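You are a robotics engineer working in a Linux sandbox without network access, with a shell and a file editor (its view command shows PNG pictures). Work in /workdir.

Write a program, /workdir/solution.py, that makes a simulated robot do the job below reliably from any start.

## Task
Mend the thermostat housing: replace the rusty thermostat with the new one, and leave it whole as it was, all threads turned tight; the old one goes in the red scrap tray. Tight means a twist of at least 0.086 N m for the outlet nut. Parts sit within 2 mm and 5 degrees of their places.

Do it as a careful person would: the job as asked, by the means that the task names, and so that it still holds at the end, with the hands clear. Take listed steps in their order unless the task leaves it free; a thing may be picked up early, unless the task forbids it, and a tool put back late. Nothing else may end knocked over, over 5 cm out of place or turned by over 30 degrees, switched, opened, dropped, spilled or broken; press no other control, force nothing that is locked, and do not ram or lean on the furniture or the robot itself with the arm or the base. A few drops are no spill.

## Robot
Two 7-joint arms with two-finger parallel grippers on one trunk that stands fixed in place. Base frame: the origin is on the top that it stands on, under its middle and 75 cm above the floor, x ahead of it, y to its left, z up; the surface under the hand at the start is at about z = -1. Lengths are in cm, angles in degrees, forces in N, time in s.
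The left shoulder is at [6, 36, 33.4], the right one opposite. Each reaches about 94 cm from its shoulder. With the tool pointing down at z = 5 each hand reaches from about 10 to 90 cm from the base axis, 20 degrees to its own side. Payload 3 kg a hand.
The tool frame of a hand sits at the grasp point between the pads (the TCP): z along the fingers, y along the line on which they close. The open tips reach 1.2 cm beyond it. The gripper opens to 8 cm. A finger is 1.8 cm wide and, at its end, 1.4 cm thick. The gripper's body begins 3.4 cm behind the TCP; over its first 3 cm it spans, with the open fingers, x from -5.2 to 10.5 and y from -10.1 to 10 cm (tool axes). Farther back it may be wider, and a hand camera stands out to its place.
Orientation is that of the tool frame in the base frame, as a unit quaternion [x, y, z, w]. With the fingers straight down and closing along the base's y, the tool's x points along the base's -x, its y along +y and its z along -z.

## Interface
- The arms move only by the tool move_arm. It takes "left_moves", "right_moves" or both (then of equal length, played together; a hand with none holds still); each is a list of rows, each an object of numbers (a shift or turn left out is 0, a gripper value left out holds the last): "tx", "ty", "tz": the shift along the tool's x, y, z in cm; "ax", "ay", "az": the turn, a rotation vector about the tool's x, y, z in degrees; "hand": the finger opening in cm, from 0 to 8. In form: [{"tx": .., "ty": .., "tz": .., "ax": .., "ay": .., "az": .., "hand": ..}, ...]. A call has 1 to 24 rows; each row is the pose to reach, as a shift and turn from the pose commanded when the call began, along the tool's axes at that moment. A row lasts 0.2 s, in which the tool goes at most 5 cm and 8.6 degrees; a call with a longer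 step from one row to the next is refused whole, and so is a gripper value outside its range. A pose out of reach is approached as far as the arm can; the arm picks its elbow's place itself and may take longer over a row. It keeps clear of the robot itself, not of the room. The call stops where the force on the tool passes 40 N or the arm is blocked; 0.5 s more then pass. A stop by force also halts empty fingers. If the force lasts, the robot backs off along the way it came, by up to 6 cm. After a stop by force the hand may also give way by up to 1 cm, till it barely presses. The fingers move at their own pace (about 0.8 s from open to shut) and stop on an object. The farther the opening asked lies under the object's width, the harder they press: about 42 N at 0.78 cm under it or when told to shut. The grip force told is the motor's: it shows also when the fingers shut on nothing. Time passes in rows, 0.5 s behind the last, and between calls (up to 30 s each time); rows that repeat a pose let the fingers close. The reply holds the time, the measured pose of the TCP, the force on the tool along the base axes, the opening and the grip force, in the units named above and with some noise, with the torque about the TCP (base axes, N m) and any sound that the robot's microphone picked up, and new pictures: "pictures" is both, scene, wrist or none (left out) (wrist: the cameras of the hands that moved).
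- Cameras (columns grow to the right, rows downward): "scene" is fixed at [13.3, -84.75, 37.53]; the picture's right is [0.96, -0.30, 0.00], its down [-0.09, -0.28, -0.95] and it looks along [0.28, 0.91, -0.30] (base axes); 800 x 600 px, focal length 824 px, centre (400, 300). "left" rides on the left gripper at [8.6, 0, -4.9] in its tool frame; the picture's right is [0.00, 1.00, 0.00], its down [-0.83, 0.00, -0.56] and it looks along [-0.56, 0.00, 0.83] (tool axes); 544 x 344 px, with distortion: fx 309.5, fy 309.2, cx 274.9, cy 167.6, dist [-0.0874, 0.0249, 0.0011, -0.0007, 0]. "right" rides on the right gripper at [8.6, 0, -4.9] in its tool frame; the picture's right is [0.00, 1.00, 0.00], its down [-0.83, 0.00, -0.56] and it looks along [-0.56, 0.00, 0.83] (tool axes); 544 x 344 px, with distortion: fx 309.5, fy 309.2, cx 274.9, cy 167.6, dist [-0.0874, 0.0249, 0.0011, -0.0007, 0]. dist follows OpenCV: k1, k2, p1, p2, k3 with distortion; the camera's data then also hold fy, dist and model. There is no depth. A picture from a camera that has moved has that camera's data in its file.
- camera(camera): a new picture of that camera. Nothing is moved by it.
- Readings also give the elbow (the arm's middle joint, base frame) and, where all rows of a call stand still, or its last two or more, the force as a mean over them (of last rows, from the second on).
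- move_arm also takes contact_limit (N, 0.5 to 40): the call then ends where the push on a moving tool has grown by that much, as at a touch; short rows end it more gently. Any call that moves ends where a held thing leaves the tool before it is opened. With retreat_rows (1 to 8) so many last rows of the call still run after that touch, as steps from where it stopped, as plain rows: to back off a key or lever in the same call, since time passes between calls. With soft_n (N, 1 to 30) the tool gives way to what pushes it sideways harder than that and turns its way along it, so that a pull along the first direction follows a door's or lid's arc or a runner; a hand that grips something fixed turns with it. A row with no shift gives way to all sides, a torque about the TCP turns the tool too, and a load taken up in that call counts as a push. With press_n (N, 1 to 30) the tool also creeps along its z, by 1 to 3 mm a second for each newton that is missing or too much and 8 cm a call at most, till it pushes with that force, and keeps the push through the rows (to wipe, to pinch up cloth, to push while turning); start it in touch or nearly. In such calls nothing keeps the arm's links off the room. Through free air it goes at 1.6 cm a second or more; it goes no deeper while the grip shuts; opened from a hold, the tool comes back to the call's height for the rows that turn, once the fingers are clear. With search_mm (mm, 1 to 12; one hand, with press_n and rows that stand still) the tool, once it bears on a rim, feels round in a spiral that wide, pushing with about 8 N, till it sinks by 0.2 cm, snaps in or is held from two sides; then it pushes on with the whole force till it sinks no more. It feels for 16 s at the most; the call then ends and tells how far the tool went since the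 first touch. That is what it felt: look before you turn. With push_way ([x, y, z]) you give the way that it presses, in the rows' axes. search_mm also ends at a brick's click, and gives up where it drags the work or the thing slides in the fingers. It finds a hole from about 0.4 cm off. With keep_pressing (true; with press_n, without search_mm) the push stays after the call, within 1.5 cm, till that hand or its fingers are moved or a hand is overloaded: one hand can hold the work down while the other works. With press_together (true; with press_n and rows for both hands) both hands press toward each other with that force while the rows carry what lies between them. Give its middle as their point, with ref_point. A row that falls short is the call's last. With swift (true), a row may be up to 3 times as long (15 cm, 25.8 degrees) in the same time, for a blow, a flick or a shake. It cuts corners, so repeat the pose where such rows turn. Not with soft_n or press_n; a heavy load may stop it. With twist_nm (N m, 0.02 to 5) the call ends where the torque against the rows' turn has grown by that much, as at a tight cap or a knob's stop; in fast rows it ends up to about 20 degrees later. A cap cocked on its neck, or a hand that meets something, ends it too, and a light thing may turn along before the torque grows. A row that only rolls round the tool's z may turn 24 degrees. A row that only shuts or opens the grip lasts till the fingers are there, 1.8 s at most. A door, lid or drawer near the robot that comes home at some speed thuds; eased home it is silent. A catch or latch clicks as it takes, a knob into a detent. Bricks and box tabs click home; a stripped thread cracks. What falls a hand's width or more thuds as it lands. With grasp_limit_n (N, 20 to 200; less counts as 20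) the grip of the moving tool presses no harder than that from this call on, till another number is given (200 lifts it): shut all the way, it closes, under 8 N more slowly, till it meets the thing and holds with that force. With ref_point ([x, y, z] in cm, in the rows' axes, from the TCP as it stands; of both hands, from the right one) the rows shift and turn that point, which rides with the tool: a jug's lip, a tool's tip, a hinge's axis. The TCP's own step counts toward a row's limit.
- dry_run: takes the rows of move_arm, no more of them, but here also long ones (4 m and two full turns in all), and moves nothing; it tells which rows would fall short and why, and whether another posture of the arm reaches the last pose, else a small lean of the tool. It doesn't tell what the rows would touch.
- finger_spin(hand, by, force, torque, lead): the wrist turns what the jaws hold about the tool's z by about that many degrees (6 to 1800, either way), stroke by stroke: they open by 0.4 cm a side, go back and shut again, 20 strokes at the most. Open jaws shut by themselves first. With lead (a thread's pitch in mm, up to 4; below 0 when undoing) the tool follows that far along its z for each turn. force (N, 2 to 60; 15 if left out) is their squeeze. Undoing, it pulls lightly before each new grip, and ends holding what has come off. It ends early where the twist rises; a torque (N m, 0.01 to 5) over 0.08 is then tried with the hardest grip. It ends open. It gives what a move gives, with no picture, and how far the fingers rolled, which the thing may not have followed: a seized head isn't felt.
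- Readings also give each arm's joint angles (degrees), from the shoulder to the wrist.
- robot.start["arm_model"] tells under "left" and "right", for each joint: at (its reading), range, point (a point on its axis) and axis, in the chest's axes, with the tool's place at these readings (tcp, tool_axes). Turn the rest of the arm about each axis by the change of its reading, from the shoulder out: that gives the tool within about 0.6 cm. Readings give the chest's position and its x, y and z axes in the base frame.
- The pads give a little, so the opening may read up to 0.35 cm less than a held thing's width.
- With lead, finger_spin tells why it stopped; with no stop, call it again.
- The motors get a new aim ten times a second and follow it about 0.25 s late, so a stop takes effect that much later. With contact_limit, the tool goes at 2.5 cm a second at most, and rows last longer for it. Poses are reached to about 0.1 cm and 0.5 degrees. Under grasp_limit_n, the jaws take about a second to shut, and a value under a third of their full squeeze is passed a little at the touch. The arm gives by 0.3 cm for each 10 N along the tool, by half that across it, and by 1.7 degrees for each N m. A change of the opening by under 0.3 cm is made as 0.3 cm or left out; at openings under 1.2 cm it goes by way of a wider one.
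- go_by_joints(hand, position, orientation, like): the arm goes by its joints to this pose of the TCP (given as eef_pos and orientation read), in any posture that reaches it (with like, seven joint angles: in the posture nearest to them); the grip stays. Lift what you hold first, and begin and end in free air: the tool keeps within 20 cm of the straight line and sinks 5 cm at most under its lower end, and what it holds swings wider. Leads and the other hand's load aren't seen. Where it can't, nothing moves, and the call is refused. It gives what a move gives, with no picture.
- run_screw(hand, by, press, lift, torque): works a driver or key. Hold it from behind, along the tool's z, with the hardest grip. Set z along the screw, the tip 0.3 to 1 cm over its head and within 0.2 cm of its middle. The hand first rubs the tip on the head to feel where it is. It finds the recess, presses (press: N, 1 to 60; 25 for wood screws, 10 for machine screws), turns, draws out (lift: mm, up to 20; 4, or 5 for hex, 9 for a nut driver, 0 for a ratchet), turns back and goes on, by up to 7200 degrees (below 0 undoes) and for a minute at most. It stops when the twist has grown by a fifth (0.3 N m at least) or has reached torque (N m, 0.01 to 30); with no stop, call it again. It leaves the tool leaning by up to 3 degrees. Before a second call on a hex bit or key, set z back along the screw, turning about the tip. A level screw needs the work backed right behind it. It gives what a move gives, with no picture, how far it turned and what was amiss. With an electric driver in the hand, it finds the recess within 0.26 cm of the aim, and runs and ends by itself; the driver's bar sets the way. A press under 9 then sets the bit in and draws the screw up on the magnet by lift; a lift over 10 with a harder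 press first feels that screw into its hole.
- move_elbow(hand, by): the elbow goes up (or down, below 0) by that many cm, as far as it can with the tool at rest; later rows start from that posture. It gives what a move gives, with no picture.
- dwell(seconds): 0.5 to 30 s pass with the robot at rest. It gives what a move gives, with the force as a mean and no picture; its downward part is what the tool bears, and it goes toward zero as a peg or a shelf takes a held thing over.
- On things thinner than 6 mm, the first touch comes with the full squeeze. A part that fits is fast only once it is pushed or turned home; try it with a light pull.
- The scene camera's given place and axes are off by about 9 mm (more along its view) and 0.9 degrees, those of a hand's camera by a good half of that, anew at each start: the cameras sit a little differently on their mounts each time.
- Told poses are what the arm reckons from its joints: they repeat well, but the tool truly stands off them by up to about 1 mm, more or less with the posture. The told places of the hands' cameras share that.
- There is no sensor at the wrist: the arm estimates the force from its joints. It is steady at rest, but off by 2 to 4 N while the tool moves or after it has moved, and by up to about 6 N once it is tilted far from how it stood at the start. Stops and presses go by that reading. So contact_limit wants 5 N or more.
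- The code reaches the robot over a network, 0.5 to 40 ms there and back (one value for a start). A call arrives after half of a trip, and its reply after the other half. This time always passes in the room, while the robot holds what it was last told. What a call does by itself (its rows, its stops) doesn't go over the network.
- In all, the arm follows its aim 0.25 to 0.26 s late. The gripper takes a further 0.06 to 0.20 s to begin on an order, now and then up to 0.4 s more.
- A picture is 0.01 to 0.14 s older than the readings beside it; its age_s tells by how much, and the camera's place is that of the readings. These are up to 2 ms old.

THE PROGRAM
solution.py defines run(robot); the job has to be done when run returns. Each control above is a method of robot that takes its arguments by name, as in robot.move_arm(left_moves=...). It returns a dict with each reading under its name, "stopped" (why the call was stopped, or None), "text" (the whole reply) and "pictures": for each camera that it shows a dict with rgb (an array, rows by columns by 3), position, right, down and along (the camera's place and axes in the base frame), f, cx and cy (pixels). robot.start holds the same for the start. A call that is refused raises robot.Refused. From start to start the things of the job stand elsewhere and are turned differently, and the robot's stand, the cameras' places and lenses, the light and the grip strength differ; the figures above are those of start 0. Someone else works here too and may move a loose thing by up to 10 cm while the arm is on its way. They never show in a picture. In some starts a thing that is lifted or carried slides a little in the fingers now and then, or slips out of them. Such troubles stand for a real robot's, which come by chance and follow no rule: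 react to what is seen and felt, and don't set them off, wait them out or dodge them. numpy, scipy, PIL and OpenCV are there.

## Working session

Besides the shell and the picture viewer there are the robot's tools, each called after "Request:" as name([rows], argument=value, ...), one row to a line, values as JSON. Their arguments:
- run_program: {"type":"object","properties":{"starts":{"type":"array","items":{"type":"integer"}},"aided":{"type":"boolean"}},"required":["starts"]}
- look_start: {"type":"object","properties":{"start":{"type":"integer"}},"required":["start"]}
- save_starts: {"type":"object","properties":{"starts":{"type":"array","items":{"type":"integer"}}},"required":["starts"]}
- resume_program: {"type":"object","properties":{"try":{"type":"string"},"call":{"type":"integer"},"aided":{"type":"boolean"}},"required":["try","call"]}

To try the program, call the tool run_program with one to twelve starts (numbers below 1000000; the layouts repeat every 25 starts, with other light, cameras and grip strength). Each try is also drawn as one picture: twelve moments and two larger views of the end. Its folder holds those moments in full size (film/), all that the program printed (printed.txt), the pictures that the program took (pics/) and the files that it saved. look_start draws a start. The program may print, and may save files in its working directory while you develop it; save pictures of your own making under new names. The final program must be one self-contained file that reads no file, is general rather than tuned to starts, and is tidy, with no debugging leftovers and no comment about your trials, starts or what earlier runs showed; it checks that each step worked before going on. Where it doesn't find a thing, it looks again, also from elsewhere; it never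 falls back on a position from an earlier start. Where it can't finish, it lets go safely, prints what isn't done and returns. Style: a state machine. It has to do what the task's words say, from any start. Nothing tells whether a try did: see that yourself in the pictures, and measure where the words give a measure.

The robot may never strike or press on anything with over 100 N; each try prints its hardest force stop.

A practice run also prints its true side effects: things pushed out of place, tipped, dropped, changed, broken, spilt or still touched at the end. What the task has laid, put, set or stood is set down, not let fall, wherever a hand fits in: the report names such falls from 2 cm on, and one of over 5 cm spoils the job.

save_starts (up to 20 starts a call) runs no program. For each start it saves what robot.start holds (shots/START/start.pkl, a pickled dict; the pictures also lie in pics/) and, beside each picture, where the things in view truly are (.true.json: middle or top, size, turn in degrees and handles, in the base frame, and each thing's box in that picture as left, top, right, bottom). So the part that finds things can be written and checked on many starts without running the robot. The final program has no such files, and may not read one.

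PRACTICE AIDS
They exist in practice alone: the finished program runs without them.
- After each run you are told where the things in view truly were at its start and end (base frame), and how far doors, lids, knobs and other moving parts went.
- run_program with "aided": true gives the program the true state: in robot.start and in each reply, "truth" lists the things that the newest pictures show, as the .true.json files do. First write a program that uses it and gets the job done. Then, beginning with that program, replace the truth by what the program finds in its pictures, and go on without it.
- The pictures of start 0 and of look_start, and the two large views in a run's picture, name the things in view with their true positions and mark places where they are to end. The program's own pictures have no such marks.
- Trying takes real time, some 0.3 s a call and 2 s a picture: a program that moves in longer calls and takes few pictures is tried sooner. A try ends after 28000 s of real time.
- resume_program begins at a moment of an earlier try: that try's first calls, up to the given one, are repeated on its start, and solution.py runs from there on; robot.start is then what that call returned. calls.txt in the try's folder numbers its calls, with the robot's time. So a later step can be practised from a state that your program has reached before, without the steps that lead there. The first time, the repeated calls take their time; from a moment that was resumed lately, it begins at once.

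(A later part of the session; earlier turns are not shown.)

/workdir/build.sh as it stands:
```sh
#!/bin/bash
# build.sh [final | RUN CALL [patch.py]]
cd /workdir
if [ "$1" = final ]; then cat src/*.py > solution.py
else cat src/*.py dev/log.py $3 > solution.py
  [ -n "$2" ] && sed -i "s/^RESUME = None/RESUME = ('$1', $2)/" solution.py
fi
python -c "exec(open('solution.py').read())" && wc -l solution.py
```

```bash
cd /workdir && cat src/i*.py; cat dev/log.py dev/drop.py dev/off.py; cat /tmp/sub.py; cat dev/dr.sh dev/sum.sh dev/tr.sh
```

```text
# ---------------------------------------------------------------- the job

class State(Enum):
    SURVEY = auto()
    CALIBRATE = auto()
    CHOOSE = auto()
    UNDO_NUT = auto()
    REMOVE_OUTLET = auto()
    SCRAP_OLD = auto()
    FIT_NEW = auto()
    FIT_OUTLET = auto()
    FIT_NUT = auto()
    TIGHTEN_NUT = auto()
    PUT_BACK = auto()
    FINISH = auto()
    RECOVER = auto()
    SEARCH = auto()
    STAND_UP = auto()
    MAKE_WAY = auto()
    GIVE_UP = auto()
    DONE = auto()


# Rounds of views for the left hand; the right hand takes their mirror images.
SURVEY_VIEWS = [[(35, 30, 42, -60, 0), (35, 30, 42, -120, 0), (35, 30, 42, -180, 0)],
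                [(33, 24, 42, -155, -22), (33, 24, 42, -30, -22)],
                [(32, 40, 42, 0, 0), (32, 40, 42, 40, -15)]]
# How well a thing has to match after each round; with more of the table seen, the best match is more surely right.
SURVEY_MATCHES = (0.22, 0.16, 0.1)
NECK_GRIP, BODY_GRIP = Grip(8.8, 3.26, 5.0), Grip(4.3, 6.92, 8.0, (0, 180), (0,))
NUT_SWEEP, THREAD_START, LAST_FLATS = 38, 8, 9
UNSCREWED = frame_at((0, 0, THREAD_FLATS * PITCH / 6), THREAD_START)
PATIENCE = 8


class Job:
    """The state machine: each state's method does one step, checks it and returns the next state."""

    def __init__(self, robot):
        thermostat_grip = Grip(3.15, 1.97, 3.6)
        self.housing = Thing('housing', HOUSING, grip=NECK_GRIP)
        self.outlet = Thing('outlet', OUTLET, period=120, grip=Grip(3.6, 3.26, 5.0))
        self.nuts = [Thing('nut', NUT, period=60, grip=Grip(0.3, 1.27, 2.2, range(0, 360, 60))) for _ in STUDS]
        self.old = Thing('rusty thermostat', thermostat_solids('brown', 'brown'), period=ROUND, grip=thermostat_grip)
        self.new = Thing('new thermostat', thermostat_solids('grey', 'rubber'), period=ROUND, grip=thermostat_grip)
        self.tray = Thing('scrap tray', TRAY, period=180)
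        self.leaflet = Thing('leaflet', LEAFLET)
        self.seats = {nut: frame_at((*stud, NUT_SEAT), bearing(-stud)) for nut, stud in zip(self.nuts, STUDS)}
        self.seats[self.outlet] = frame_at((0, 0, OUTLET_SEAT))
        self.seats[self.old] = frame_at((0, 0, THERMOSTAT_SEAT))
        self.housing.bear(dict(self.seats))
        self.bench = Fitter(robot, [self.housing, self.tray, self.leaflet, self.new])
        self.twists = {}
        self.interrupted, self.failures = None, Counter()

    def survey(self):
        """Find the housing, the tray, the leaflet and the new thermostat."""
        bench, pictures, missing = self.bench, [], list(self.bench.things)
        for views, match in zip(SURVEY_VIEWS, SURVEY_MATCHES):
            for arm in bench.arms:
                arm.move([*arm.pose[:2], 42, *arm.pose[3:]], opening=8)
                for view in views:
                    arm.move(np.multiply(view, (1, arm.sign, 1, arm.sign, 1)))
                    pictures.append(bench.look(arm))
                seat_camera([picture for picture in pictures if picture.arm is arm])
            for thing in list(missing):
                frames = [frame_at((18, 0, bench.table), yaw) for yaw in range(0, thing.period, 10)]
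                found = [other for other in bench.things if other not in missing]
                if spot(pictures, thing, frames, (40, 60), found, count=16, rise=0.3) > match:
                    missing.remove(thing)
            if not missing:
                bench.set_table(self.housing.place[2])
                bench.map_table(pictures, self.leaflet)
                return State.CALIBRATE
        raise Trouble('not found: ' + ', '.join(thing.name for thing in missing))

    def calibrate(self):
        """Begin with the arm that stands farther from the housing."""
        bench = self.bench
        bench.take_up(max(bench.arms, key=lambda arm: -arm.sign * self.housing.place[1]))
        bench.calibrate(self.housing)
        bench.set_table(self.housing.place[2])
        return State.CHOOSE

    def choose(self):
        """Tell the next step from what stands where."""
        bench, fitted = self.bench, self.housing.parts
        opening, loose_nut = self.new not in fitted, any(nut in fitted and nut not in self.twists for nut in self.nuts)
        bolted = any(nut in fitted and self.flats_up(nut) < THREAD_FLATS / 2 for nut in self.nuts)
        self.housing.grip = NECK_GRIP if bolted else None if self.outlet in fitted else BODY_GRIP
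        due = {State.SEARCH: bench.lost,
               State.CALIBRATE: not any(arm.calibrated for arm in bench.arms),
               State.MAKE_WAY: bench.hemmed_in and self.housing.grip,
               State.STAND_UP: self.fallen(),
               State.UNDO_NUT: opening and loose_nut,
               State.REMOVE_OUTLET: opening and self.outlet in fitted,
               State.SCRAP_OLD: self.old not in self.tray.parts,
               State.FIT_NEW: opening,
               State.FIT_OUTLET: self.outlet not in fitted,
               State.TIGHTEN_NUT: loose_nut,
               State.FIT_NUT: len(self.twists) < len(self.nuts),
               State.PUT_BACK: self.housing in bench.homes}
        return next((state for state in due if due[state]), State.FINISH)

    def fallen(self):
        """The things that do not stand on the table and that a hand may get at."""
        return [thing for thing in self.bench.things if not (self.bench.stands(thing) or thing in self.bench.hemmed_in)]

    def nut_costs(self, frames, change):
        """What it costs to turn the hardest nut with the housing in each frame, at a price for changing arms."""
        bench = self.bench
        tasks = np.array([swept(grasp_pose(nut, frame @ self.seats[nut], yaw), NUT_SWEEP)
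                          for frame in frames for nut in self.nuts for yaw in (0, 180)])
        costs = [bench.rate(arm, tasks, spare=self.housing)[0] + change * (arm is not bench.arm) for arm in bench.arms]
        return np.reshape(costs, (2, len(frames), 3, 2)).min(3).max(2).min(0)

    def make_room(self, bearable):
        """Where the hands have too little room to turn the nuts, stand the housing in the open."""
        here = self.nut_costs([self.housing.frame], 0)[0]
        if self.housing.grip and here > bearable:
            frame, cost = self.open_place()
            if cost < here - 2:
                self.move_housing(frame)

    def open_place(self):
        """The frame in which the housing is easiest to work on, and what that costs."""
        housing = self.housing
        places = self.bench.free_places(housing, 0.0, (housing.place + HUB) / 2, 24, 3.0)
        moves = list(product(places, (0, -25, 25, -50, 50)))
        frames = [frame_at(place, housing.yaw + turn) for place, turn in moves]
        parked = [nut.place for nut in self.nuts if nut in self.bench.things]
        effort = [np.linalg.norm(place - housing.place) / 8 + abs(turn) / 40
                  + sum(max(14 - np.linalg.norm(place - other), 0) for other in parked) for place, turn in moves]
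        return min(zip(frames, self.nut_costs(frames, 2) + effort), key=lambda option: option[1])

    def move_housing(self, frame):
        bench, housing = self.bench, self.housing
        goal = Goal([frame], host=housing)
        bench.fetch(housing, goal)
        bench.homes.setdefault(housing, frame_at((*housing.place[:2], bench.table), housing.yaw))
        bench.set_down(goal)

    def flats_up(self, nut):
        """By how many flats a nut on its stud is undone."""
        return round((self.housing.parts[nut][2, 3] - NUT_SEAT) / PITCH * 6)

    def reach_nut(self, nut):
        self.bench.reach(nut, [(0, 0), (180, 0)], lambda arm: np.array([0, 4]), NUT_SWEEP)
        self.bench.arm.move(raised(self.bench.arm.pose, TURNING_RISE))

    def undo_nut(self):
        """Take one nut off and stand it on the table."""
        bench, housing = self.bench, self.housing
        nut = next(nut for nut in self.nuts if nut in housing.parts)
        self.make_room(AWKWARD * (0.5 if nut is self.nuts[0] else 1.5))
        self.reach_nut(nut)
        arm = bench.arm
        if not self.flats_up(nut):
            wrench_nut(arm, 0, 30)
        bench.screw(nut, THREAD_FLATS + 1 - self.flats_up(nut))
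        for flat in range(24):
            middle = arm.pose if flat else raised(arm.pose, -TURNING_RISE)
            arm.move(turned(middle, -30))
            arm.jaws(0)
            arm.move(turned(middle, THREAD_START))
            if not arm.is_held_back():
                break
            arm.move(turned(middle, 30))
            arm.jaws(NUT_SLACK)
            arm.move(raised(middle, PITCH / 6))
        else:
            raise Trouble('a nut does not come off')
        housing.bear({**housing.parts, nut: self.seats[nut] @ UNSCREWED})
        bench.lift(nut)
        bench.park()
        return State.CHOOSE

    def remove_outlet(self):
        """Draw the outlet off its studs and stand it on the table."""
        self.bench.shift(self.outlet, Goal(self.bench.parking(self.outlet, (self.housing.place + HUB) / 2)))
        return State.CHOOSE

    def is_scrapped(self):
        """Whether the hand camera shows the rusty thermostat in the scrap tray."""
        self.bench.find(self.tray)
        inside = np.stack(np.meshgrid(np.arange(-6.0, 7), np.arange(-4.0, 5), 2.5), -1)[:, :, 0]
        return np.sum(plan_view([self.bench.look()], carried(self.tray.frame, inside), ['rust'])[0] > 0.4) >= 5

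    def scrap_old(self):
        """Stand the rusty thermostat in the scrap tray."""
        bench, tray = self.bench, self.tray
        seats = [frame_at((x, 0, TRAY_FLOOR), yaw) for x in (0, -2, 2) for yaw in self.old.grip.yaws]
        bench.bring(self.old, Goal(tray.frame @ seats, host=tray))
        seat = bench.hover(tray, seats, 0.6)
        bench.lower(tray.frame @ seat)
        bench.release(seat, tray)
        if not self.is_scrapped():
            raise bench.lose(self.old, 'is not in the scrap tray')
        return State.CHOOSE

    def fit(self, part, seats, depth):
        bench, housing = self.bench, self.housing
        bench.bring(part, Goal(housing.frame @ seats, host=housing, upright=True))
        bench.release(bench.insert(housing, seats, depth, 0.14), housing)
        if not bench.sits(part, bench.look()):
            raise bench.lose(part, 'does not sit right')

    def fit_new(self):
        """Seat the new thermostat."""
        self.fit(self.new, [frame_at((0, 0, THERMOSTAT_SEAT), yaw) for yaw in self.new.grip.yaws], 0.45)
        return State.CHOOSE

    def fit_outlet(self):
        """Slide the outlet back over the studs."""
        self.make_room(1.5 * AWKWARD)
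        self.fit(self.outlet, [self.seats[self.outlet]], STUD_TOP - OUTLET_SEAT)
        return State.CHOOSE

    def fit_nut(self):
        """Start one nut on its thread."""
        bench, housing = self.bench, self.housing
        nut = min((nut for nut in self.nuts if nut not in housing.parts), key=lambda nut: nut in bench.hemmed_in)
        seats = [self.seats[nut] @ UNSCREWED @ frame_at(0, yaw) for yaw in (0, 180)]
        bench.bring(nut, Goal(housing.frame @ seats, host=housing, upright=True, sweep=NUT_SWEEP))
        bench.insert(housing, seats, 0.4, 0.09, NUT_SWEEP)
        arm = bench.arm
        middle = turned(raised(arm.pose, 0.1), -THREAD_START)
        arm.move(turned(middle, -30))
        if not arm.is_held_back():
            raise Trouble('a nut has not caught its thread')
        bench.let_go(seats[0] @ frame_at(0, -THREAD_START), housing)
        arm.jaws(NUT_SLACK)
        arm.move(raised(middle, TURNING_RISE))
        return State.TIGHTEN_NUT

    def tighten_nut(self):
        """Run the started nut down and turn it till the twist says that it is tight."""
        bench = self.bench
        nut = next(nut for nut in self.nuts if nut in self.housing.parts and nut not in self.twists)
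        if np.linalg.norm(bench.arm.position - grasp_pose(nut, bench.frame(nut), 0)[:3]) > 0.6:
            self.reach_nut(nut)
        bench.screw(nut, min(LAST_FLATS - self.flats_up(nut), 0))
        twist = bench.tighten(nut)
        self.housing.bear({**self.housing.parts, nut: self.seats[nut]})
        bench.arm.move(raised(bench.arm.pose, 3.5), step=1.0)
        if not bench.sits(nut, bench.look()):
            raise Trouble('a nut does not bear on the outlet')
        self.twists[nut] = twist
        return State.CHOOSE

    def put_back(self):
        """Return the housing to where it was taken from."""
        self.move_housing(self.bench.homes[self.housing])
        del self.bench.homes[self.housing]
        return State.CHOOSE

    def finish(self):
        """Take the hand clear of the work."""
        self.bench.withdraw()
        print('Done. Twists of the nuts:', ', '.join(f'{twist:.2f} N m' for twist in self.twists.values()))
        return State.DONE

    def recover(self):
        """Empty the hand after a step that failed."""
        if not self.bench.arm or self.failures[self.interrupted] > PATIENCE:
            return State.GIVE_UP
        self.bench.free_hand()
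        return State.CHOOSE

    def search(self):
        """Find a lost thing. The rusty thermostat stays where it lies if that is in the scrap tray."""
        bench, thing = self.bench, self.bench.lost[-1]
        if not bench.arm.calibrated and self.housing in bench.things:
            bench.calibrate(self.housing)
        bench.search(thing, self.housing.place + (0, 0, OUTLET_SEAT))
        if bench.stands(thing):
            del self.failures[State.STAND_UP]
        if thing is self.old and self.tray.distance(carried(thing.frame, thing.corners.mean(0)[None])) < 0:
            bench.detach(thing)
            self.tray.bear({thing: np.linalg.inv(self.tray.frame) @ thing.frame})
        return State.CHOOSE

    def stand_up(self):
        """Stand a fallen part on the table."""
        self.bench.stand_up(self.fallen()[0])
        return State.CHOOSE

    def make_way(self):
        """Move the neighbour that hinders most away from a thing that no hand gets at."""
        bench = self.bench
        sought = next(iter(bench.hemmed_in))
        movable = [thing for thing in bench.things
                   if thing.grip and bench.stands(thing) and thing not in bench.hemmed_in]
        neighbour = min(movable, key=lambda thing: thing.distance(sought.place[None]) - thing.top, default=None)
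        try:
            if neighbour is self.housing:
                self.move_housing(self.open_place()[0])
            elif neighbour:
                bench.shift(neighbour, Goal(bench.parking(neighbour, (neighbour.place + HUB) / 2)))
        finally:
            bench.hemmed_in.clear()
        return State.CHOOSE

    def give_up(self):
        """Let go safely and tell what is left."""
        if self.bench.arm:
            with suppress(Trouble, self.bench.robot.Refused):
                self.bench.free_hand()
                self.bench.withdraw()
        done = {'scrapping the rusty thermostat': self.old in self.tray.parts,
                'seating the new thermostat': self.new in self.housing.parts,
                'refitting the outlet': self.new in self.housing.parts and self.outlet in self.housing.parts,
                'tightening the nuts': len(self.twists) == len(self.nuts),
                'putting the housing back': self.housing not in self.bench.homes}
        print('Not done:', ', '.join(step for step in done if not done[step]) or 'taking the hand clear')
        return State.DONE

    def work(self, state):
        while state is not State.DONE:
            try:
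                state = getattr(self, state.name.lower())()
            except (Trouble, self.bench.robot.Refused) as trouble:
                print(f'{state.name}: {trouble}')
                if state is not State.RECOVER:
                    self.interrupted = state
                self.failures[self.interrupted] += 1
                state = State.RECOVER


def run(robot):
    Job(robot).work(State.SURVEY)


# ================================================================ development layer
import pickle, time, os, traceback, functools
cv2.setNumThreads(1)
np.set_printoptions(precision=2, suppress=True, linewidth=220)
RESUME = None
def PATCH(job): pass
class Proxy:
    def __init__(s, robot): s.r, s.start, s.Refused, s.n, s.clock, s.truth = robot, robot.start, robot.Refused, 0, 0, []
    def __getattr__(s, name):
        def call(**kw):
            s.n += 1
            rep = getattr(s.r, name)(**kw)
            s.clock = rep.get('clock', s.clock)
            if rep.get('truth'): s.truth = rep['truth']
            if name in ('move_arm', 'go_by_joints'):
                ex = ' | '.join(l for l in rep['text'].split('\n') if not l.startswith(('clock', 'left', 'right', 'chest')))
                if rep['stopped'] or 'sound' in ex.lower() or 'hear' in ex.lower(): say('!!', name, ex[:300])
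            if name == 'dry_run' and 'fall short' in rep['text']: say('dry:', rep['text'][:160].replace('\n', ' '))
            return rep
        return call
NUT_IN_JAWS = np.array([[-1, 0, 0, 0], [0, 1, 0, 0], [0, 0, -1, 1.5], [0, 0, 0, 1.0]])
P = None; DEPTH = 0; LOOKS = []
def say(*a): print(f'{P.n:4d} {P.clock:6.0f}', ' ' * DEPTH, *[round(float(x), 2) if isinstance(x, float) else x for x in a], flush=True)
NAMES = {'housing': 'thermostat housing', 'outlet': 'water outlet', 'nut': 'outlet nut', 'scrap tray': 'red scrap tray'}
def truth_of(thing, frame=None):
    frame = thing.frame if frame is None else frame
    T = [np.array([*t.get('centre', t.get('top')), t['yaw'], t.get('tilt', 0)]) for t in P.truth if t['name'] == NAMES.get(thing.name, thing.name)]
    if not T: return ''
    t = min(T, key=lambda t: np.linalg.norm(t[:3] - frame[:3, 3]))
    mid = {'housing': (-.63, -.43, 4.2), 'outlet': (1.25, 0, 3), 'nut': (0, 0, .55), 'scrap tray': (0, 0, 1.5), 'leaflet': (9.65, 0, 13.25)}.get(thing.name, (0, 0, 2.08))
    return f'err {carried(frame, np.array(mid)) - t[:3]} {wrap(bearing(frame[:, 0]) - t[3] - 90, thing.period):.1f} tilt {t[4]:.0f}'
def trace(cls, name, after=None, before=None):
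    f = getattr(cls, name) if cls else globals()[name]
    @functools.wraps(f)
    def g(*a, **k):
        global DEPTH
        if before: say(name, *before(*a, **k))
        DEPTH += 1
        try: r = f(*a, **k)
        except Trouble as e:
            if not getattr(e, 'told', 0): e.told = 1; say('TROUBLE in', name, e, *LAST.pop('cost', []))
            raise
        finally: DEPTH -= 1
        if after:
            out = after(r, *a, **k)
            if out is not None: say(name, *out)
        return r
    if cls: setattr(cls, name, g)
    else: globals()[name] = g
LAST = {}
def _al(r, pics, thing, *a, **k): LAST['share'], LAST['frame'] = r, thing.frame
trace(None, 'align', _al)
trace(None, 'spot', lambda r, p, t, *a, **k: (t.name, r, t.place, t.yaw, t.lean, truth_of(t)))
trace(None, 'tumble', lambda r, p, t, o, place: (t.name, r, 'at', place, t.place, 'lean', t.lean, 'way', bearing(t.frame[:, 2]), truth_of(t)))
trace(None, 'likely_places', lambda r, p, t, *a: (t.name, len(p), *r[:4], 'true', *[(x.get('centre', x.get('top')), x.get('tilt', 0)) for x in P.truth if x['name'] == NAMES.get(t.name, t.name)]))
trace(None, 'seat_camera', lambda r, p: (p[0].arm.side, p[0].arm.mount[:3]))
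def _look(r, b, *a):
    LOOKS.append(dict(n=P.n, side=r.arm.side, frame=r.arm.frame, gap=r.arm.gap, mount=r.arm.mount, colour=r.arm.table_colour, truth=P.truth, joints=[x.joints for x in b.arms],
                      things=[(t.name, t.frame, [(q.name, f) for q, f in t.parts.items()]) for t in b.around(None)], held=bool(b.held)))
trace(Bench, 'look', _look)
trace(Bench, 'sees', lambda r, b, t, *p: (t.name, r, LAST['share'], t.place, t.yaw, truth_of(t)))
_rt = Bench.rate
def _rate(b, arm, *a, **k):
    LAST['in'] = LAST.get('in', 0) + 1
    r = _rt(b, arm, *a, **k)
    LAST['in'] -= 1
    if not LAST['in']: LAST.setdefault('cost', []).append(f'{arm.side[0]}{r[0].min():.0f}')
    return r
Bench.rate = _rate
trace(Bench, 'approach', lambda r, b, tasks, *a, **k: (b.arm.side, b.arm.pose, 'cost', *LAST.pop('cost'), 'q', b.arm.joints.round()))
trace(Bench, 'take_up', before=lambda b, arm: (arm.side,))
trace(Bench, 'calibrate', lambda r, b, t: (LAST['share'], b.arm.mount[:3], np.degrees(b.arm.mount[3:]), t.place, truth_of(t)))
trace(Arm, 'settle', lambda r, a, pose, tol: (a.position - pose[:3], wrap(pose_of(a.frame) - pose)[3:], 'F', a.force))
trace(Fitter, 'grasp', lambda r, b, part: (part.name, b.arm.gap, b.arm.reply[b.arm.side + '_grasp_force'], b.hold[:3, 3], 'F', b.arm.force))
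def _hold(r, b, pic):
    f = np.linalg.inv(b.arm.frame) @ LAST['frame']
    return (b.held.name, LAST['share'], 'gap', b.arm.gap, 'fit', f[:3, 3], Rotation.from_matrix(f[:3, :3] @ LAST['hold'][:3, :3].T).as_rotvec(degrees=True).round(1), 'hold', LAST['hold'][:3, 3], 'SLID' if b.hold is not LAST['hold'] else '', truth_of(b.held))
_ch = Fitter.check_hold
def _ch2(b, pic):
    LAST['hold'] = b.hold
    return _ch(b, pic)
Fitter.check_hold = _ch2
trace(Fitter, 'check_hold', _hold)
def _move(r, a, *path, **k):
    if k.get('step', 9) <= 0.2: return (a.position - a.pose[:3], 'F', a.force, a.gap)
trace(Arm, 'go', _move)
def _play(r, a, poses, openings=None, **k):
    if len(poses) == 1 and openings is None: LAST.setdefault('steps', []).append(f'{a.gap * 100 - 100:.0f}/{a.twist * 100:.0f}')
trace(Arm, 'play', _play)
trace(Fitter, 'sits', lambda r, b, part, pic: (part.name, r, LAST['share'], carried(part.frame - b.frame(part), part.corners.mean(0)), part.lean, truth_of(part, b.frame(part))))
def _pt(r, arm, a, b):
    n = Thing('nut', NUT, arm.frame @ NUT_IN_JAWS, 60)
    return (b - a, r, *LAST.pop('steps', [])[-26:], truth_of(n), 'hyaw', [t['yaw'] for t in P.truth if 'housing' in t['name']])
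_wr = wrench_nut
def wrench_nut(*a, **k):
    LAST.pop('steps', 0)
    return _wr(*a, **k)
trace(None, 'wrench_nut', _pt)
trace(None, 'plan_view', lambda r, p, pts, paints: (int((r[0] > .4).sum()), r[0].max()) if paints == ['rust'] else None)
class Saver(pickle.Pickler):
    def persistent_id(s, o): return 'robot' if o is P else o.__name__ if isinstance(o, type) and globals().get(o.__name__) is o and o.__name__ != 'Counter' else None
class Loader(pickle.Unpickler):
    def persistent_load(s, i): return P if i == 'robot' else globals()[i]
def _state(state):
    def before(job):
        with open(f'ck{P.n}.pkl', 'wb') as f: Saver(f).dump((job, state.name))
        pickle.dump(LOOKS, open('looks.pkl', 'wb'))
        return ('=========', f'cpu {time.process_time():.0f}')
    return before
for _s in State:
    if hasattr(Job, _s.name.lower()) and _s.name != 'CHOOSE': trace(Job, _s.name.lower(), before=_state(_s))
_run = run
def run(robot):
    global P
    P = Proxy(robot)
    try:
        if RESUME:
            P.n = RESUME[1]
            job, name = Loader(open(f'/workdir/runs/{RESUME[0]}/ck{RESUME[1]}.pkl', 'rb')).load()
            PATCH(job)
            job.work(State[name])
        else: _run(P)
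    except Exception: print(traceback.format_exc()[-1500:])
    pickle.dump(LOOKS, open('looks.pkl', 'wb'))
    say('END')
_print = print
def print(*a, flush=False):
    with open('log.txt', 'a') as f: _print(*a, file=f)
    if not flush and a[0].startswith(('Done', 'Not', 'Trace')): _print(*a)

# forced drops
DROP = dict(p=0.5, rows=None, count=0, most=6)
_g = Fitter.grasp
def _grasp(b, part):
    _g(b, part)
    rng = DROP.setdefault('rng', np.random.default_rng(int(abs(b.arms[0].robot.start['left_eef_pos'][0]) * 1000) + P.n))
    DROP['bench'] = b
    DROP['rows'] = int(rng.uniform(2, 36)) if rng.random() < DROP['p'] * (part.lean < 10) and DROP['count'] < DROP['most'] else None
Fitter.grasp = _grasp
_pl = Arm.play
def _playd(a, poses, openings=None, **k):
    if DROP['rows'] is None or not DROP['bench'].held: return _pl(a, poses, openings, **k)
    if DROP['rows'] > len(poses):
        DROP['rows'] -= len(poses)
        return _pl(a, poses, openings, **k)
    n, DROP['rows'] = DROP['rows'], None
    DROP['count'] += 1
    _pl(a, poses[:n], None, **k)
    say('DROP', DROP['bench'].held.name, a.pose, 'from housing', *[np.linalg.norm(t.place[:2] - a.pose[:2]).round(1) for t in DROP['bench'].things if t.name == 'housing'])
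    _pl(a, [a.pose], [a.gap + 0.5])
    _pl(a, [raised(a.pose, 1.5), raised(a.pose, 3)])
    _pl(a, [a.pose], [0])
    return 'forced drop'
Arm.play = _playd
import pickle, sys, time, glob, json
sys.path.insert(0,'/workdir')
from mont import mont
for _f in sorted(glob.glob('/workdir/src/*.py')): exec(compile(open(_f).read(),_f,'exec'))
np.set_printoptions(precision=2,suppress=True,linewidth=200)
NUT_IN_JAWS = np.array([[-1, 0, 0, 0], [0, 1, 0, 0], [0, 0, -1, 1.5], [0, 0, 0, 1.0]])
class FakeRobot:
    class Refused(Exception): pass
    def __init__(s):
        s.start={'stopped':None}
        for side in SIDES:
            T=link_frames(READY,side)[7]
            s.start.update({side+'_eef_pos':T[:3,3],side+'_orientation':Rotation.from_matrix(T[:3,:3]).as_quat(),side+'_joint angles':READY,side+'_finger_gap':8,side+'_wrist_force':[0,0,0],side+'_ft_torque':[0,0,0]})
def run_dir(run): return sorted(glob.glob(f'/workdir/runs/{run}'))[-1]
def looks(run): return pickle.load(open(run_dir(run)+'/looks.pkl','rb'))
def fresh(name):
    J=Job(FakeRobot()); t=next(t for t in [J.housing,J.outlet,J.old,J.new,J.tray,J.leaflet,*J.nuts] if t.name==name); t.bear({}); return t
def look(run,n):
    L=looks(run); k=int(np.argmin([abs(l['n']-n) for l in L])); l=L[k]; f=sorted((f for f in glob.glob(run_dir(run)+'/pics/*.png') if '/000_' not in f),key=lambda f:int(f.split('/')[-1].split('_')[0]))[k][:-4]
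    shot=json.load(open(f+'.json')); shot['rgb']=cv2.imread(f+'.png')[...,::-1]
    arm=Arm(FakeRobot(),l['side']); arm.frame,arm.gap,arm.mount,arm.table_colour=l['frame'],l['gap'],l['mount'],l['colour']
    body=MAST_CAPSULES+[c for q,s in zip(l['joints'],SIDES) for c in placed_capsules(q,s,3 if s==l['side'] else 7)]
    T=[]
    for name,fr,parts in l['things']:
        t=fresh(name); t.frame=fr; t.bear({fresh(a):b for a,b in parts})
        if fr is not None: T.append(t)
    return Picture(shot,arm,body),T,l
class Loader(pickle.Unpickler):
    def persistent_load(s,i): return FakeRobot() if i=='robot' else globals()[i]
def ck(run,n): return Loader(open(f'{run_dir(run)}/ck{n}.pkl','rb')).load()[0]
COL=dict(table=(160,80,20),grey=(170,170,170),black=(20,20,20),brass=(0,220,255),rust=(20,70,140),green=(0,200,0),red=(0,0,220))
def classes(p): return np.uint8(sum(p.odds[k][...,None]*np.array(COL[k]) for k in COL))
def draw(p,things,k=1.5,reach=3):
    im=cv2.resize(np.uint8(np.clip((p.rgb[...,::-1]/255)**0.8*255,0,255)),None,fx=k,fy=k,interpolation=cv2.INTER_CUBIC)
    A=[*things,p.fingers]
    for t in A:
        pts,st,pa=p.outline(t,[o for o in A if o is not t],4.0)
        if len(pts):
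            m,s=p.edges(pts,st,pa,reach)
            for u,mi,si in zip(p.pixels(pts),m,s):
                cv2.circle(im,tuple(np.int32(np.round(((u+.5)*k-.5)*8))),10 if k>1.5 else 6,(0,255,0) if si>.15 and abs(mi)<1.2 else (0,0,255) if si>.15 else (255,0,255),-1,cv2.LINE_AA,3)
    return im
def plan(J,extra=(),k=5):
    b=J.bench; im=np.zeros((120*k,131*k,3),np.uint8)+40
    im[np.kron(b.bare[::-1,::-1],np.ones((k,k)))>0]=(120,70,30)
    px=lambda P:np.int32(np.stack([(65.5-P[...,1])*k,(79.5-P[...,0])*k],-1))
    for t in b.things+([b.held] if b.held else []):
        for s in t.solids: cv2.fillConvexPoly(im,cv2.convexHull(px(carried(t.frame,s.corners))),COL.get(s.paint,(200,200,200)))
    for c,r in (((0,0),5),((-3,36),11),((-3,-36),11)): cv2.circle(im,px(np.array(c)),r*k,(255,255,255),2)
    w=b.wall; p=-w[2]*w[:2]; d=np.array([-w[1],w[0]]); cv2.line(im,px(p+99*d),px(p-99*d),(0,0,255),2)
    for p in extra: cv2.circle(im,px(np.array(p)),3,(0,255,0),-1)
    cv2.circle(im,px(b.arm.position),6,(255,0,255),2)
    return im[5*k:95*k]
import os; os.chdir('/workdir')
def sub(f,a,b,n=1):
    s=open(f).read(); assert s.count(a)>=1,(f,a); open(f,'w').write(s.replace(a,b) if n==0 else s.replace(a,b,n))
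def cut(f,a,b,new):
    s=open(f).read(); i=s.index(a); j=s.index(b,i+1) if b else len(s); open(f,'w').write(s[:i]+new+s[j:])
#!/bin/bash
for d in "$@"; do echo == $d; grep "DROP\|tumble\|TROUBLE\|stand_up ===\|!! " /workdir/runs/$d/log.txt | grep -v "forced drop\|slipped out" | sed "s,head pan[^|]*| ,,; s,; the commanded.*,,; s,=======.*,,; s,  *, ,g" | cut -c1-170 | uniq -f2; done
#!/bin/bash
for d in /workdir/runs/$1_*; do echo "== ${d##*/} $(grep "wrench_nut -\|tighten_nut ==" $d/log.txt | awk '{if($3=="tighten_nut")printf "| "; else if($5=="None")printf "."; else printf " %s", $5}') $(tail -1 $d/log.txt)"
grep "^[A-Z_]*:\|DROP\|make_way ==\|stand_up ==\| spot " $d/log.txt | awk '!($3=="spot" && $1<16)' | grep -v "forced drop" | sed "s,=======.*,,; s,  *, ,g" | cut -c1-120 | uniq -c | sed 's/^ *1 //'; done
#!/bin/bash
# tr.sh run k before after : the log round the k-th trouble
f=/workdir/runs/$1/log.txt; n=$(grep -n "TROUBLE" $f | sed -n "$2p" | cut -d: -f1); sed -n "$((n>$3?n-$3:1)),$((n+$4))p" $f | sed "s,head pan[^|]*| ,,; s,; the commanded.*,," | cut -c1-${5:-170}
```

```bash
cd /workdir && ./build.sh final && export OMP_NUM_THREADS=1 OPENBLAS_NUM_THREADS=1 && ls runs | tail -14 && dev/sum.sh 051 | head -150
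```

```text
1802 solution.py
049_start409
050_start409
051_start500
051_start501
051_start503
051_start504
051_start508
051_start511
051_start513
051_start515
051_start516
051_start519
051_start522
051_start523
== 051_start500  1346   2026  END
 52 74 DROP housing [ 23.98 -10.03 10.43 -115.89 -0.12] from housing
RECOVER: the housing has slipped out of the fingers
 182 382 DROP nut [ 28.59 -11.81 13.02 -27.73 0. ] from housing 4.9
RECOVER: the nut has slipped out of the fingers
 219 419 stand_up 
STAND_UP: no hand gets there
 221 425 make_way 
 237 454 DROP housing [ 26.31 1.77 23.2 -169.9 -27.84] from housing
RECOVER: the housing has slipped out of the fingers
 260 479 spot housing 0.07 [27.57 -1.74 -0.67] 34.31 0.0 err [-0.21 -0.75 -1.37] 9.3 tilt 15
 276 501 spot housing 0.07 [27.4 -1.16 -0.67] 36.5 0.0 err [-0.35 -0.18 -1.37] 11.5 tilt 15
 296 533 spot housing 0.08 [27.84 -1.73 -0.67] 32.79 0.0 err [ 0.04 -0.73 -1.37] 7.8 tilt 15
 316 564 spot housing 0.02 [14. 43.4 -0.67] -178.36 0.0 err [-12.88 45.54 -1.37] 156.6 tilt 15
 326 576 spot housing 0.04 [15.91 32.37 -0.67] 57.55 0.0 err [-11.57 33.31 -1.37] 32.5 tilt 15
 343 599 spot housing 0.04 [ 48.91 -20.45 -0.67] 23.16 0.0 err [ 21. -19.4 -1.37] -1.8 tilt 15
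 365 633 spot housing 0.01 [ 16.37 -30.77 -0.67] 150.04 0.0 err [-10.37 -29.01 -1.37] 125.0 tilt 15
SEARCH: the housing is nowhere to be seen
 383 656 spot housing 0.07 [27.71 -1.86 -0.67] 34.66 0.0 err [-0.07 -0.87 -1.37] 9.7 tilt 15
 399 679 spot housing 0.08 [27.39 -1.2 -0.67] 35.96 0.0 err [-0.36 -0.22 -1.37] 11.0 tilt 15
 418 706 spot housing 0.08 [27.84 -1.75 -0.67] 32.85 0.0 err [ 0.04 -0.75 -1.37] 7.9 tilt 15
 438 737 spot housing 0.02 [13.98 34. -0.67] 57.98 0.0 err [-13.49 34.94 -1.37] 33.0 tilt 15
 448 750 spot housing 0.04 [15.84 32.38 -0.67] 57.87 0.0 err [-11.63 33.32 -1.37] 32.9 tilt 15
 465 772 spot housing 0.05 [ 48.92 -20.48 -0.67] 23.39 0.0 err [ 21.01 -19.42 -1.37] -1.6 tilt 15
 487 806 spot housing 0.02 [ 16.32 -30.75 -0.67] 150.04 0.0 err [-10.42 -28.99 -1.37] 125.0 tilt 15
SEARCH: the housing is nowhere to be seen
 505 830 spot housing 0.08 [27.58 -1.79 -0.67] 34.77 0.0 err [-0.19 -0.8 -1.37] 9.8 tilt 15
 521 852 spot housing 0.08 [27.4 -1.17 -0.67] 35.67 0.0 err [-0.36 -0.19 -1.37] 10.7 tilt 15
 540 880 spot housing 0.07 [27.86 -1.74 -0.67] 32.91 0.0 err [ 0.07 -0.74 -1.37] 7.9 tilt 15
 560 911 spot housing 0.02 [13.97 41.27 -0.67] -171.21 0.0 err [-12.98 43.5 -1.37] 163.8 tilt 15
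 570 923 spot housing 0.04 [15.89 32.38 -0.67] 57.97 0.0 err [-11.58 33.32 -1.37] 33.0 tilt 15
 587 946 spot housing 0.05 [ 48.92 -20.49 -0.67] 23.25 0.0 err [ 21.01 -19.44 -1.37] -1.8 tilt 15
 609 980 spot housing 0.02 [ -1.94 -27.2 -0.67] 141.51 0.0 err [-28.68 -25.55 -1.37] 116.5 tilt 15
SEARCH: the housing is nowhere to be seen
 627 1003 spot housing 0.07 [27.65 -1.81 -0.67] 34.36 0.0 err [-0.13 -0.82 -1.37] 9.4 tilt 15
 643 1025 spot housing 0.08 [27.42 -1.14 -0.67] 35.68 0.0 err [-0.35 -0.16 -1.37] 10.7 tilt 15
 662 1052 spot housing 0.08 [27.84 -1.73 -0.67] 32.85 0.0 err [ 0.05 -0.74 -1.37] 7.9 tilt 15
 682 1084 spot housing 0.02 [14.08 45.48 -0.67] -173.8 0.0 err [-12.84 47.68 -1.37] 161.2 tilt 15
 692 1096 spot housing 0.04 [15.93 32.39 -0.67] 57.23 0.0 err [-11.55 33.33 -1.37] 32.2 tilt 15
 709 1119 spot housing 0.04 [ 48.93 -20.51 -0.67] 23.11 0.0 err [ 21.02 -19.45 -1.37] -1.9 tilt 15
 731 1152 spot housing 0.03 [ -1.94 -27.25 -0.67] 141.47 0.0 err [-28.67 -25.6 -1.37] 116.5 tilt 15
SEARCH: the housing is nowhere to be seen
 749 1176 spot housing 0.07 [27.62 -1.84 -0.67] 34.93 0.0 err [-0.15 -0.86 -1.37] 9.9 tilt 15
 765 1198 spot housing 0.08 [27.39 -1.18 -0.67] 36.44 0.0 err [-0.36 -0.2 -1.37] 11.4 tilt 15
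 784 1225 spot housing 0.07 [27.84 -1.73 -0.67] 32.78 0.0 err [ 0.04 -0.73 -1.37] 7.8 tilt 15
 804 1256 spot housing 0.02 [13.96 41.44 -0.67] -174.52 0.0 err [-12.95 43.63 -1.37] 160.5 tilt 15
 814 1268 spot housing 0.04 [15.88 32.38 -0.67] 57.7 0.0 err [-11.59 33.32 -1.37] 32.7 tilt 15
 831 1291 spot housing 0.05 [ 48.9 -20.5 -0.67] 23.45 0.0 err [ 21. -19.45 -1.37] -1.5 tilt 15
 853 1324 spot housing 0.02 [ -1.87 -27.17 -0.67] 142.72 0.0 err [-28.61 -25.51 -1.37] 117.7 tilt 15
SEARCH: the housing is nowhere to be seen
 871 1348 spot housing 0.07 [27.65 -1.77 -0.67] 34.35 0.0 err [-0.13 -0.78 -1.37] 9.4 tilt 15
 887 1370 spot housing 0.08 [27.42 -1.13 -0.67] 36.3 0.0 err [-0.34 -0.15 -1.37] 11.3 tilt 15
 906 1398 spot housing 0.08 [27.84 -1.75 -0.67] 33.09 0.0 err [ 0.05 -0.75 -1.37] 8.1 tilt 15
 926 1429 spot housing 0.02 [14.05 45.26 -0.67] -162.26 0.0 err [-12.98 47.56 -1.37] 172.7 tilt 15
 936 1442 spot housing 0.04 [15.87 32.33 -0.67] 57.67 0.0 err [-11.6 33.27 -1.37] 32.7 tilt 15
 953 1465 spot housing 0.04 [ 48.96 -20.5 -0.67] 23.05 0.0 err [ 21.04 -19.44 -1.37] -2.0 tilt 15
 975 1498 spot housing 0.03 [ -1.89 -27.21 -0.67] 142.21 0.0 err [-28.63 -25.56 -1.37] 117.2 tilt 15
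SEARCH: the housing is nowhere to be seen
 993 1522 spot housing 0.07 [27.61 -1.81 -0.67] 34.91 0.0 err [-0.16 -0.82 -1.37] 9.9 tilt 15
1009 1544 spot housing 0.07 [27.38 -1.16 -0.67] 36.1 0.0 err [-0.38 -0.18 -1.37] 11.1 tilt 15
1028 1572 spot housing 0.08 [27.85 -1.73 -0.67] 32.71 0.0 err [ 0.05 -0.73 -1.37] 7.7 tilt 15
1048 1603 spot housing 0.03 [13.92 41.31 -0.67] -171.37 0.0 err [-13.02 43.53 -1.37] 163.6 tilt 15
1058 1616 spot housing 0.04 [15.91 32.41 -0.67] 57.69 0.0 err [-11.57 33.34 -1.37] 32.7 tilt 15
1075 1638 spot housing 0.04 [ 48.94 -20.49 -0.67] 23.24 0.0 err [ 21.03 -19.43 -1.37] -1.8 tilt 15
1097 1672 spot housing 0.03 [ -1.9 -27.23 -0.67] 141.55 0.0 err [-28.64 -25.58 -1.37] 116.6 tilt 15
SEARCH: the housing is nowhere to be seen
1115 1695 spot housing 0.07 [27.57 -1.73 -0.67] 34.06 0.0 err [-0.21 -0.74 -1.37] 9.1 tilt 15
1131 1717 spot housing 0.07 [27.39 -1.2 -0.67] 35.55 0.0 err [-0.38 -0.22 -1.37] 10.6 tilt 15
1150 1745 spot housing 0.08 [27.84 -1.76 -0.67] 32.92 0.0 err [ 0.04 -0.76 -1.37] 7.9 tilt 15
1170 1776 spot housing 0.03 [13.98 41.34 -0.67] -172.47 0.0 err [-12.96 43.55 -1.37] 162.5 tilt 15
1180 1789 spot housing 0.04 [15.93 32.39 -0.67] 57.16 0.0 err [-11.55 33.33 -1.37] 32.2 tilt 15
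1197 1812 spot housing 0.05 [ 48.94 -20.46 -0.67] 23.07 0.0 err [ 21.03 -19.4 -1.37] -1.9 tilt 15
1219 1845 spot housing 0.02 [ -1.92 -27.2 -0.67] 142.05 0.0 err [-28.65 -25.55 -1.37] 117.1 tilt 15
SEARCH: the housing is nowhere to be seen
1237 1869 spot housing 0.07 [27.59 -1.79 -0.67] 34.73 0.0 err [-0.19 -0.8 -1.37] 9.7 tilt 15
1253 1891 spot housing 0.07 [27.37 -1.18 -0.67] 35.93 0.0 err [-0.39 -0.2 -1.37] 10.9 tilt 15
1272 1918 spot housing 0.08 [27.83 -1.73 -0.67] 32.91 0.0 err [ 0.04 -0.73 -1.37] 7.9 tilt 15
1292 1949 spot housing 0.02 [14.81 41.22 -0.67] -169.24 0.0 err [-12.15 43.46 -1.37] 165.8 tilt 15
1302 1962 spot housing 0.04 [15.88 32.34 -0.67] 58.23 0.0 err [-11.58 33.28 -1.37] 33.2 tilt 15
1319 1985 spot housing 0.04 [ 48.94 -20.49 -0.67] 23.02 0.0 err [ 21.03 -19.43 -1.37] -2.0 tilt 15
1341 2018 spot housing 0.03 [ -1.93 -27.22 -0.67] 140.59 0.0 err [-28.67 -25.59 -1.37] 115.6 tilt 15
SEARCH: the housing is nowhere to be seen
== 051_start501   730   1275  END
 203 493 DROP nut [ 33. -17.01 11.12 -240. -0.16] from housing 13.6
RECOVER: the nut has slipped out of the fingers
 287 601 DROP rusty thermostat [ 39.88 -29.01 12.66 0.13 -0.72] from housing 26.2
RECOVER: the rusty thermostat has slipped out of the fingers
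 309 620 spot rusty thermostat 0.21 [ 43.82 -27.99 -0.09] 2.02 0.0 err [ 0.42 0.11 -0.11] 0.0 tilt 65
 327 650 stand_up 
STAND_UP: the rusty thermostat was put down askew
 379 735 spot rusty thermostat 0.15 [ 40.24 -40.22 -0.09] -121.77 0.0 err [ 0.24 0.18 -0.11] 0.2 tilt 65
 384 742 spot rusty thermostat 0.27 [ 40.16 -39.92 -0.09] -120.28 0.0 err [ 0.16 0.48 -0.11] -0.3 tilt 65
 396 761 spot rusty thermostat 0.13 [ 40.28 -40.26 -0.09] -118.74 0.0 err [ 0.28 0.14 -0.11] 0.3 tilt 65
 401 767 spot rusty thermostat 0.3 [ 40.21 -39.98 -0.09] -120.11 0.0 err [ 0.21 0.42 -0.11] -0.1 tilt 65
 413 787 spot rusty thermostat 0.12 [ 40.3 -40.15 -0.09] -122.34 0.0 err [ 0.3 0.25 -0.11] -0.3 tilt 65
 418 793 spot rusty thermostat 0.3 [ 40.18 -39.95 -0.09] -120.59 0.0 err [ 0.18 0.45 -0.11] 0.4 tilt 65
 430 812 spot rusty thermostat 0.15 [ 40.32 -40.19 -0.09] -120.05 0.0 err [ 0.32 0.21 -0.11] -0.1 tilt 65
 435 818 spot rusty thermostat 0.26 [ 40.15 -39.96 -0.09] -120.3 0.0 err [ 0.15 0.44 -0.11] -0.3 tilt 65
 447 837 spot rusty thermostat 0.14 [ 39.68 -40.77 -0.09] -119.71 0.0 err [-0.32 -0.37 -0.11] 0.3 tilt 65
 452 843 spot rusty thermostat 0.3 [ 40.22 -40. -0.09] -120.56 0.0 err [ 0.22 0.4 -0.11] 0.4 tilt 65
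SCRAP_OLD: the rusty thermostat does not stay in one place
RECOVER: the left arm stopped: fell short
 469 876 spot rusty thermostat 0.16 [ 40.32 -40.14 -0.09] -122.61 0.0 err [ 0.32 0.26 -0.11] 0.4 tilt 65
 474 883 spot rusty thermostat 0.28 [ 40.21 -40. -0.09] -120.52 0.0 err [ 0.21 0.4 -0.11] 0.5 tilt 65
 486 901 spot rusty thermostat 0.14 [ 40.29 -40.16 -0.09] -121.57 0.0 err [ 0.29 0.24 -0.11] 0.4 tilt 65
 491 908 spot rusty thermostat 0.27 [ 40.28 -40.11 -0.09] -120.4 0.0 err [ 0.28 0.29 -0.11] -0.4 tilt 65
 503 928 spot rusty thermostat 0.14 [ 40.28 -40.15 -0.09] -122.63 0.0 err [ 0.28 0.25 -0.11] 0.4 tilt 65
 508 935 spot rusty thermostat 0.26 [ 40.18 -39.93 -0.09] -121.09 0.0 err [ 0.18 0.47 -0.11] -0.1 tilt 65
 520 955 spot rusty thermostat 0.15 [ 40.36 -40.18 -0.09] -122.17 0.0 err [ 0.36 0.22 -0.11] -0.2 tilt 65
 525 962 spot rusty thermostat 0.28 [ 40.23 -40.01 -0.09] -121.0 0.0 err [ 0.23 0.39 -0.11] -0.0 tilt 65
 537 980 spot rusty thermostat 0.14 [ 40.3 -40.15 -0.09] -122.69 0.0 err [ 0.3 0.25 -0.11] 0.3 tilt 65
 542 987 spot rusty thermostat 0.31 [ 40.18 -39.95 -0.09] -121.56 0.0 err [ 0.18 0.45 -0.11] 0.4 tilt 65
SCRAP_OLD: the rusty thermostat does not stay in one place
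      2 RECOVER: the left arm stopped: fell short
 560 1014 spot rusty thermostat 0.15 [ 40.34 -40.17 -0.09] -121.56 0.0 err [ 0.34 0.23 -0.11] 0.4 tilt 65
 565 1021 spot rusty thermostat 0.32 [ 40.2 -39.97 -0.09] -121.0 0.0 err [ 0.2 0.43 -0.11] 0.0 tilt 65
 577 1039 spot rusty thermostat 0.16 [ 40.29 -40.2 -0.09] -122.0 0.0 err [ 0.29 0.2 -0.11] -0.0 tilt 65
 582 1045 spot rusty thermostat 0.32 [ 40.23 -40.03 -0.09] -121.17 0.0 err [ 0.23 0.37 -0.11] -0.2 tilt 65
 594 1064 spot rusty thermostat 0.15 [ 40.35 -40.17 -0.09] -121.62 0.0 err [ 0.35 0.23 -0.11] 0.4 tilt 65
 599 1071 spot rusty thermostat 0.29 [ 40.2 -39.98 -0.09] -121.4 0.0 err [ 0.2 0.42 -0.11] -0.4 tilt 65
 611 1090 spot rusty thermostat 0.12 [ 40.26 -40.26 -0.09] -120.89 0.0 err [ 0.26 0.14 -0.11] 0.1 tilt 65
 616 1097 spot rusty thermostat 0.26 [ 40.13 -39.91 -0.09] -121.87 0.0 err [ 0.13 0.49 -0.11] 0.1 tilt 65
 629 1123 spot rusty thermostat 0.13 [ 40.32 -40.13 -0.09] -122.24 0.0 err [ 0.32 0.27 -0.11] -0.2 tilt 65
 634 1129 spot rusty thermostat 0.32 [ 40.16 -39.98 -0.09] -121.17 0.0 err [ 0.16 0.42 -0.11] -0.2 tilt 65
SCRAP_OLD: the rusty thermostat does not stay in one place
 649 1157 spot rusty thermostat 0.14 [ 40.32 -40.15 -0.09] -122.54 0.0 err [ 0.32 0.25 -0.11] 0.5 tilt 65
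 654 1163 spot rusty thermostat 0.28 [ 40.18 -39.95 -0.09] -121.15 0.0 err [ 0.18 0.45 -0.11] -0.1 tilt 65
 666 1182 spot rusty thermostat 0.14 [ 40.36 -40.13 -0.09] -122.55 0.0 err [ 0.36 0.27 -0.11] 0.4 tilt 65
 671 1188 spot rusty thermostat 0.3 [ 40.19 -39.98 -0.09] -121.51 0.0 err [ 0.19 0.42 -0.11] 0.5 tilt 65
 683 1207 spot rusty thermostat 0.16 [ 40.29 -40.26 -0.09] -121.23 0.0 err [ 0.29 0.14 -0.11] -0.2 tilt 65
 688 1213 spot rusty thermostat 0.3 [ 40.17 -39.96 -0.09] -122.2 0.0 err [ 0.17 0.44 -0.11] -0.2 tilt 65
 700 1231 spot rusty thermostat 0.14 [ 39.71 -40.79 -0.09] -120.75 0.0 err [-0.29 -0.39 -0.11] 0.2 tilt 65
 705 1238 spot rusty thermostat 0.32 [ 40.18 -40. -0.09] -122.12 0.0 err [ 0.18 0.4 -0.11] -0.1 tilt 65
 717 1256 spot rusty thermostat 0.09 [ 40.61 -40.39 -0.09] -120.69 0.0 err [ 0.61 0.01 -0.11] 0.3 tilt 65
SCRAP_OLD: the rusty thermostat does not stay in one place
== 051_start503 | ........ 0.03 0.11 0.08 0.22| ......... 0.21| ........ 0.19 1660   2538  END
 169 375 DROP nut [24.28 7.32 13.57 77.5 0.1 ] from housing 6.0
RECOVER: the nut has slipped out of the fingers
 283 589 DROP outlet [27.99 -1.95 12.54 99.83 0.1 ] from housing 15.7
RECOVER: the outlet has slipped out of the fingers
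 317 640 DROP rusty thermostat [ 23.83 13.2 8.74 211.23 0. ] from housing 0.0
RECOVER: the rusty thermostat has slipped out of the fingers
 339 663 spot rusty thermostat 0.03 [21.8 16.08 -0.1 ] -148.6 0.0 err [-2. 2.78 -2.22] 0.4 tilt 0
 354 679 stand_up 
STAND_UP: the rusty thermostat was put down askew
 399 749 spot rusty thermostat 0.11 [ 38.39 -22.26 -0.1 ] -60.24 0.0 err [-0.31 -0.06 -0.12] -0.2 tilt 65
 414 766 stand_up 
 459 828 DROP rusty thermostat [34.88 -0.76 13.85 76.8 42.03] from housing 17.8
RECOVER: the rusty thermostat has slipped out of the fingers
 481 846 spot rusty thermostat 0.25 [40.12 6.29 -0.1 ] 76.64 0.0 err [ 0.12 -0.11 -0.22] -0.4 tilt 143
```

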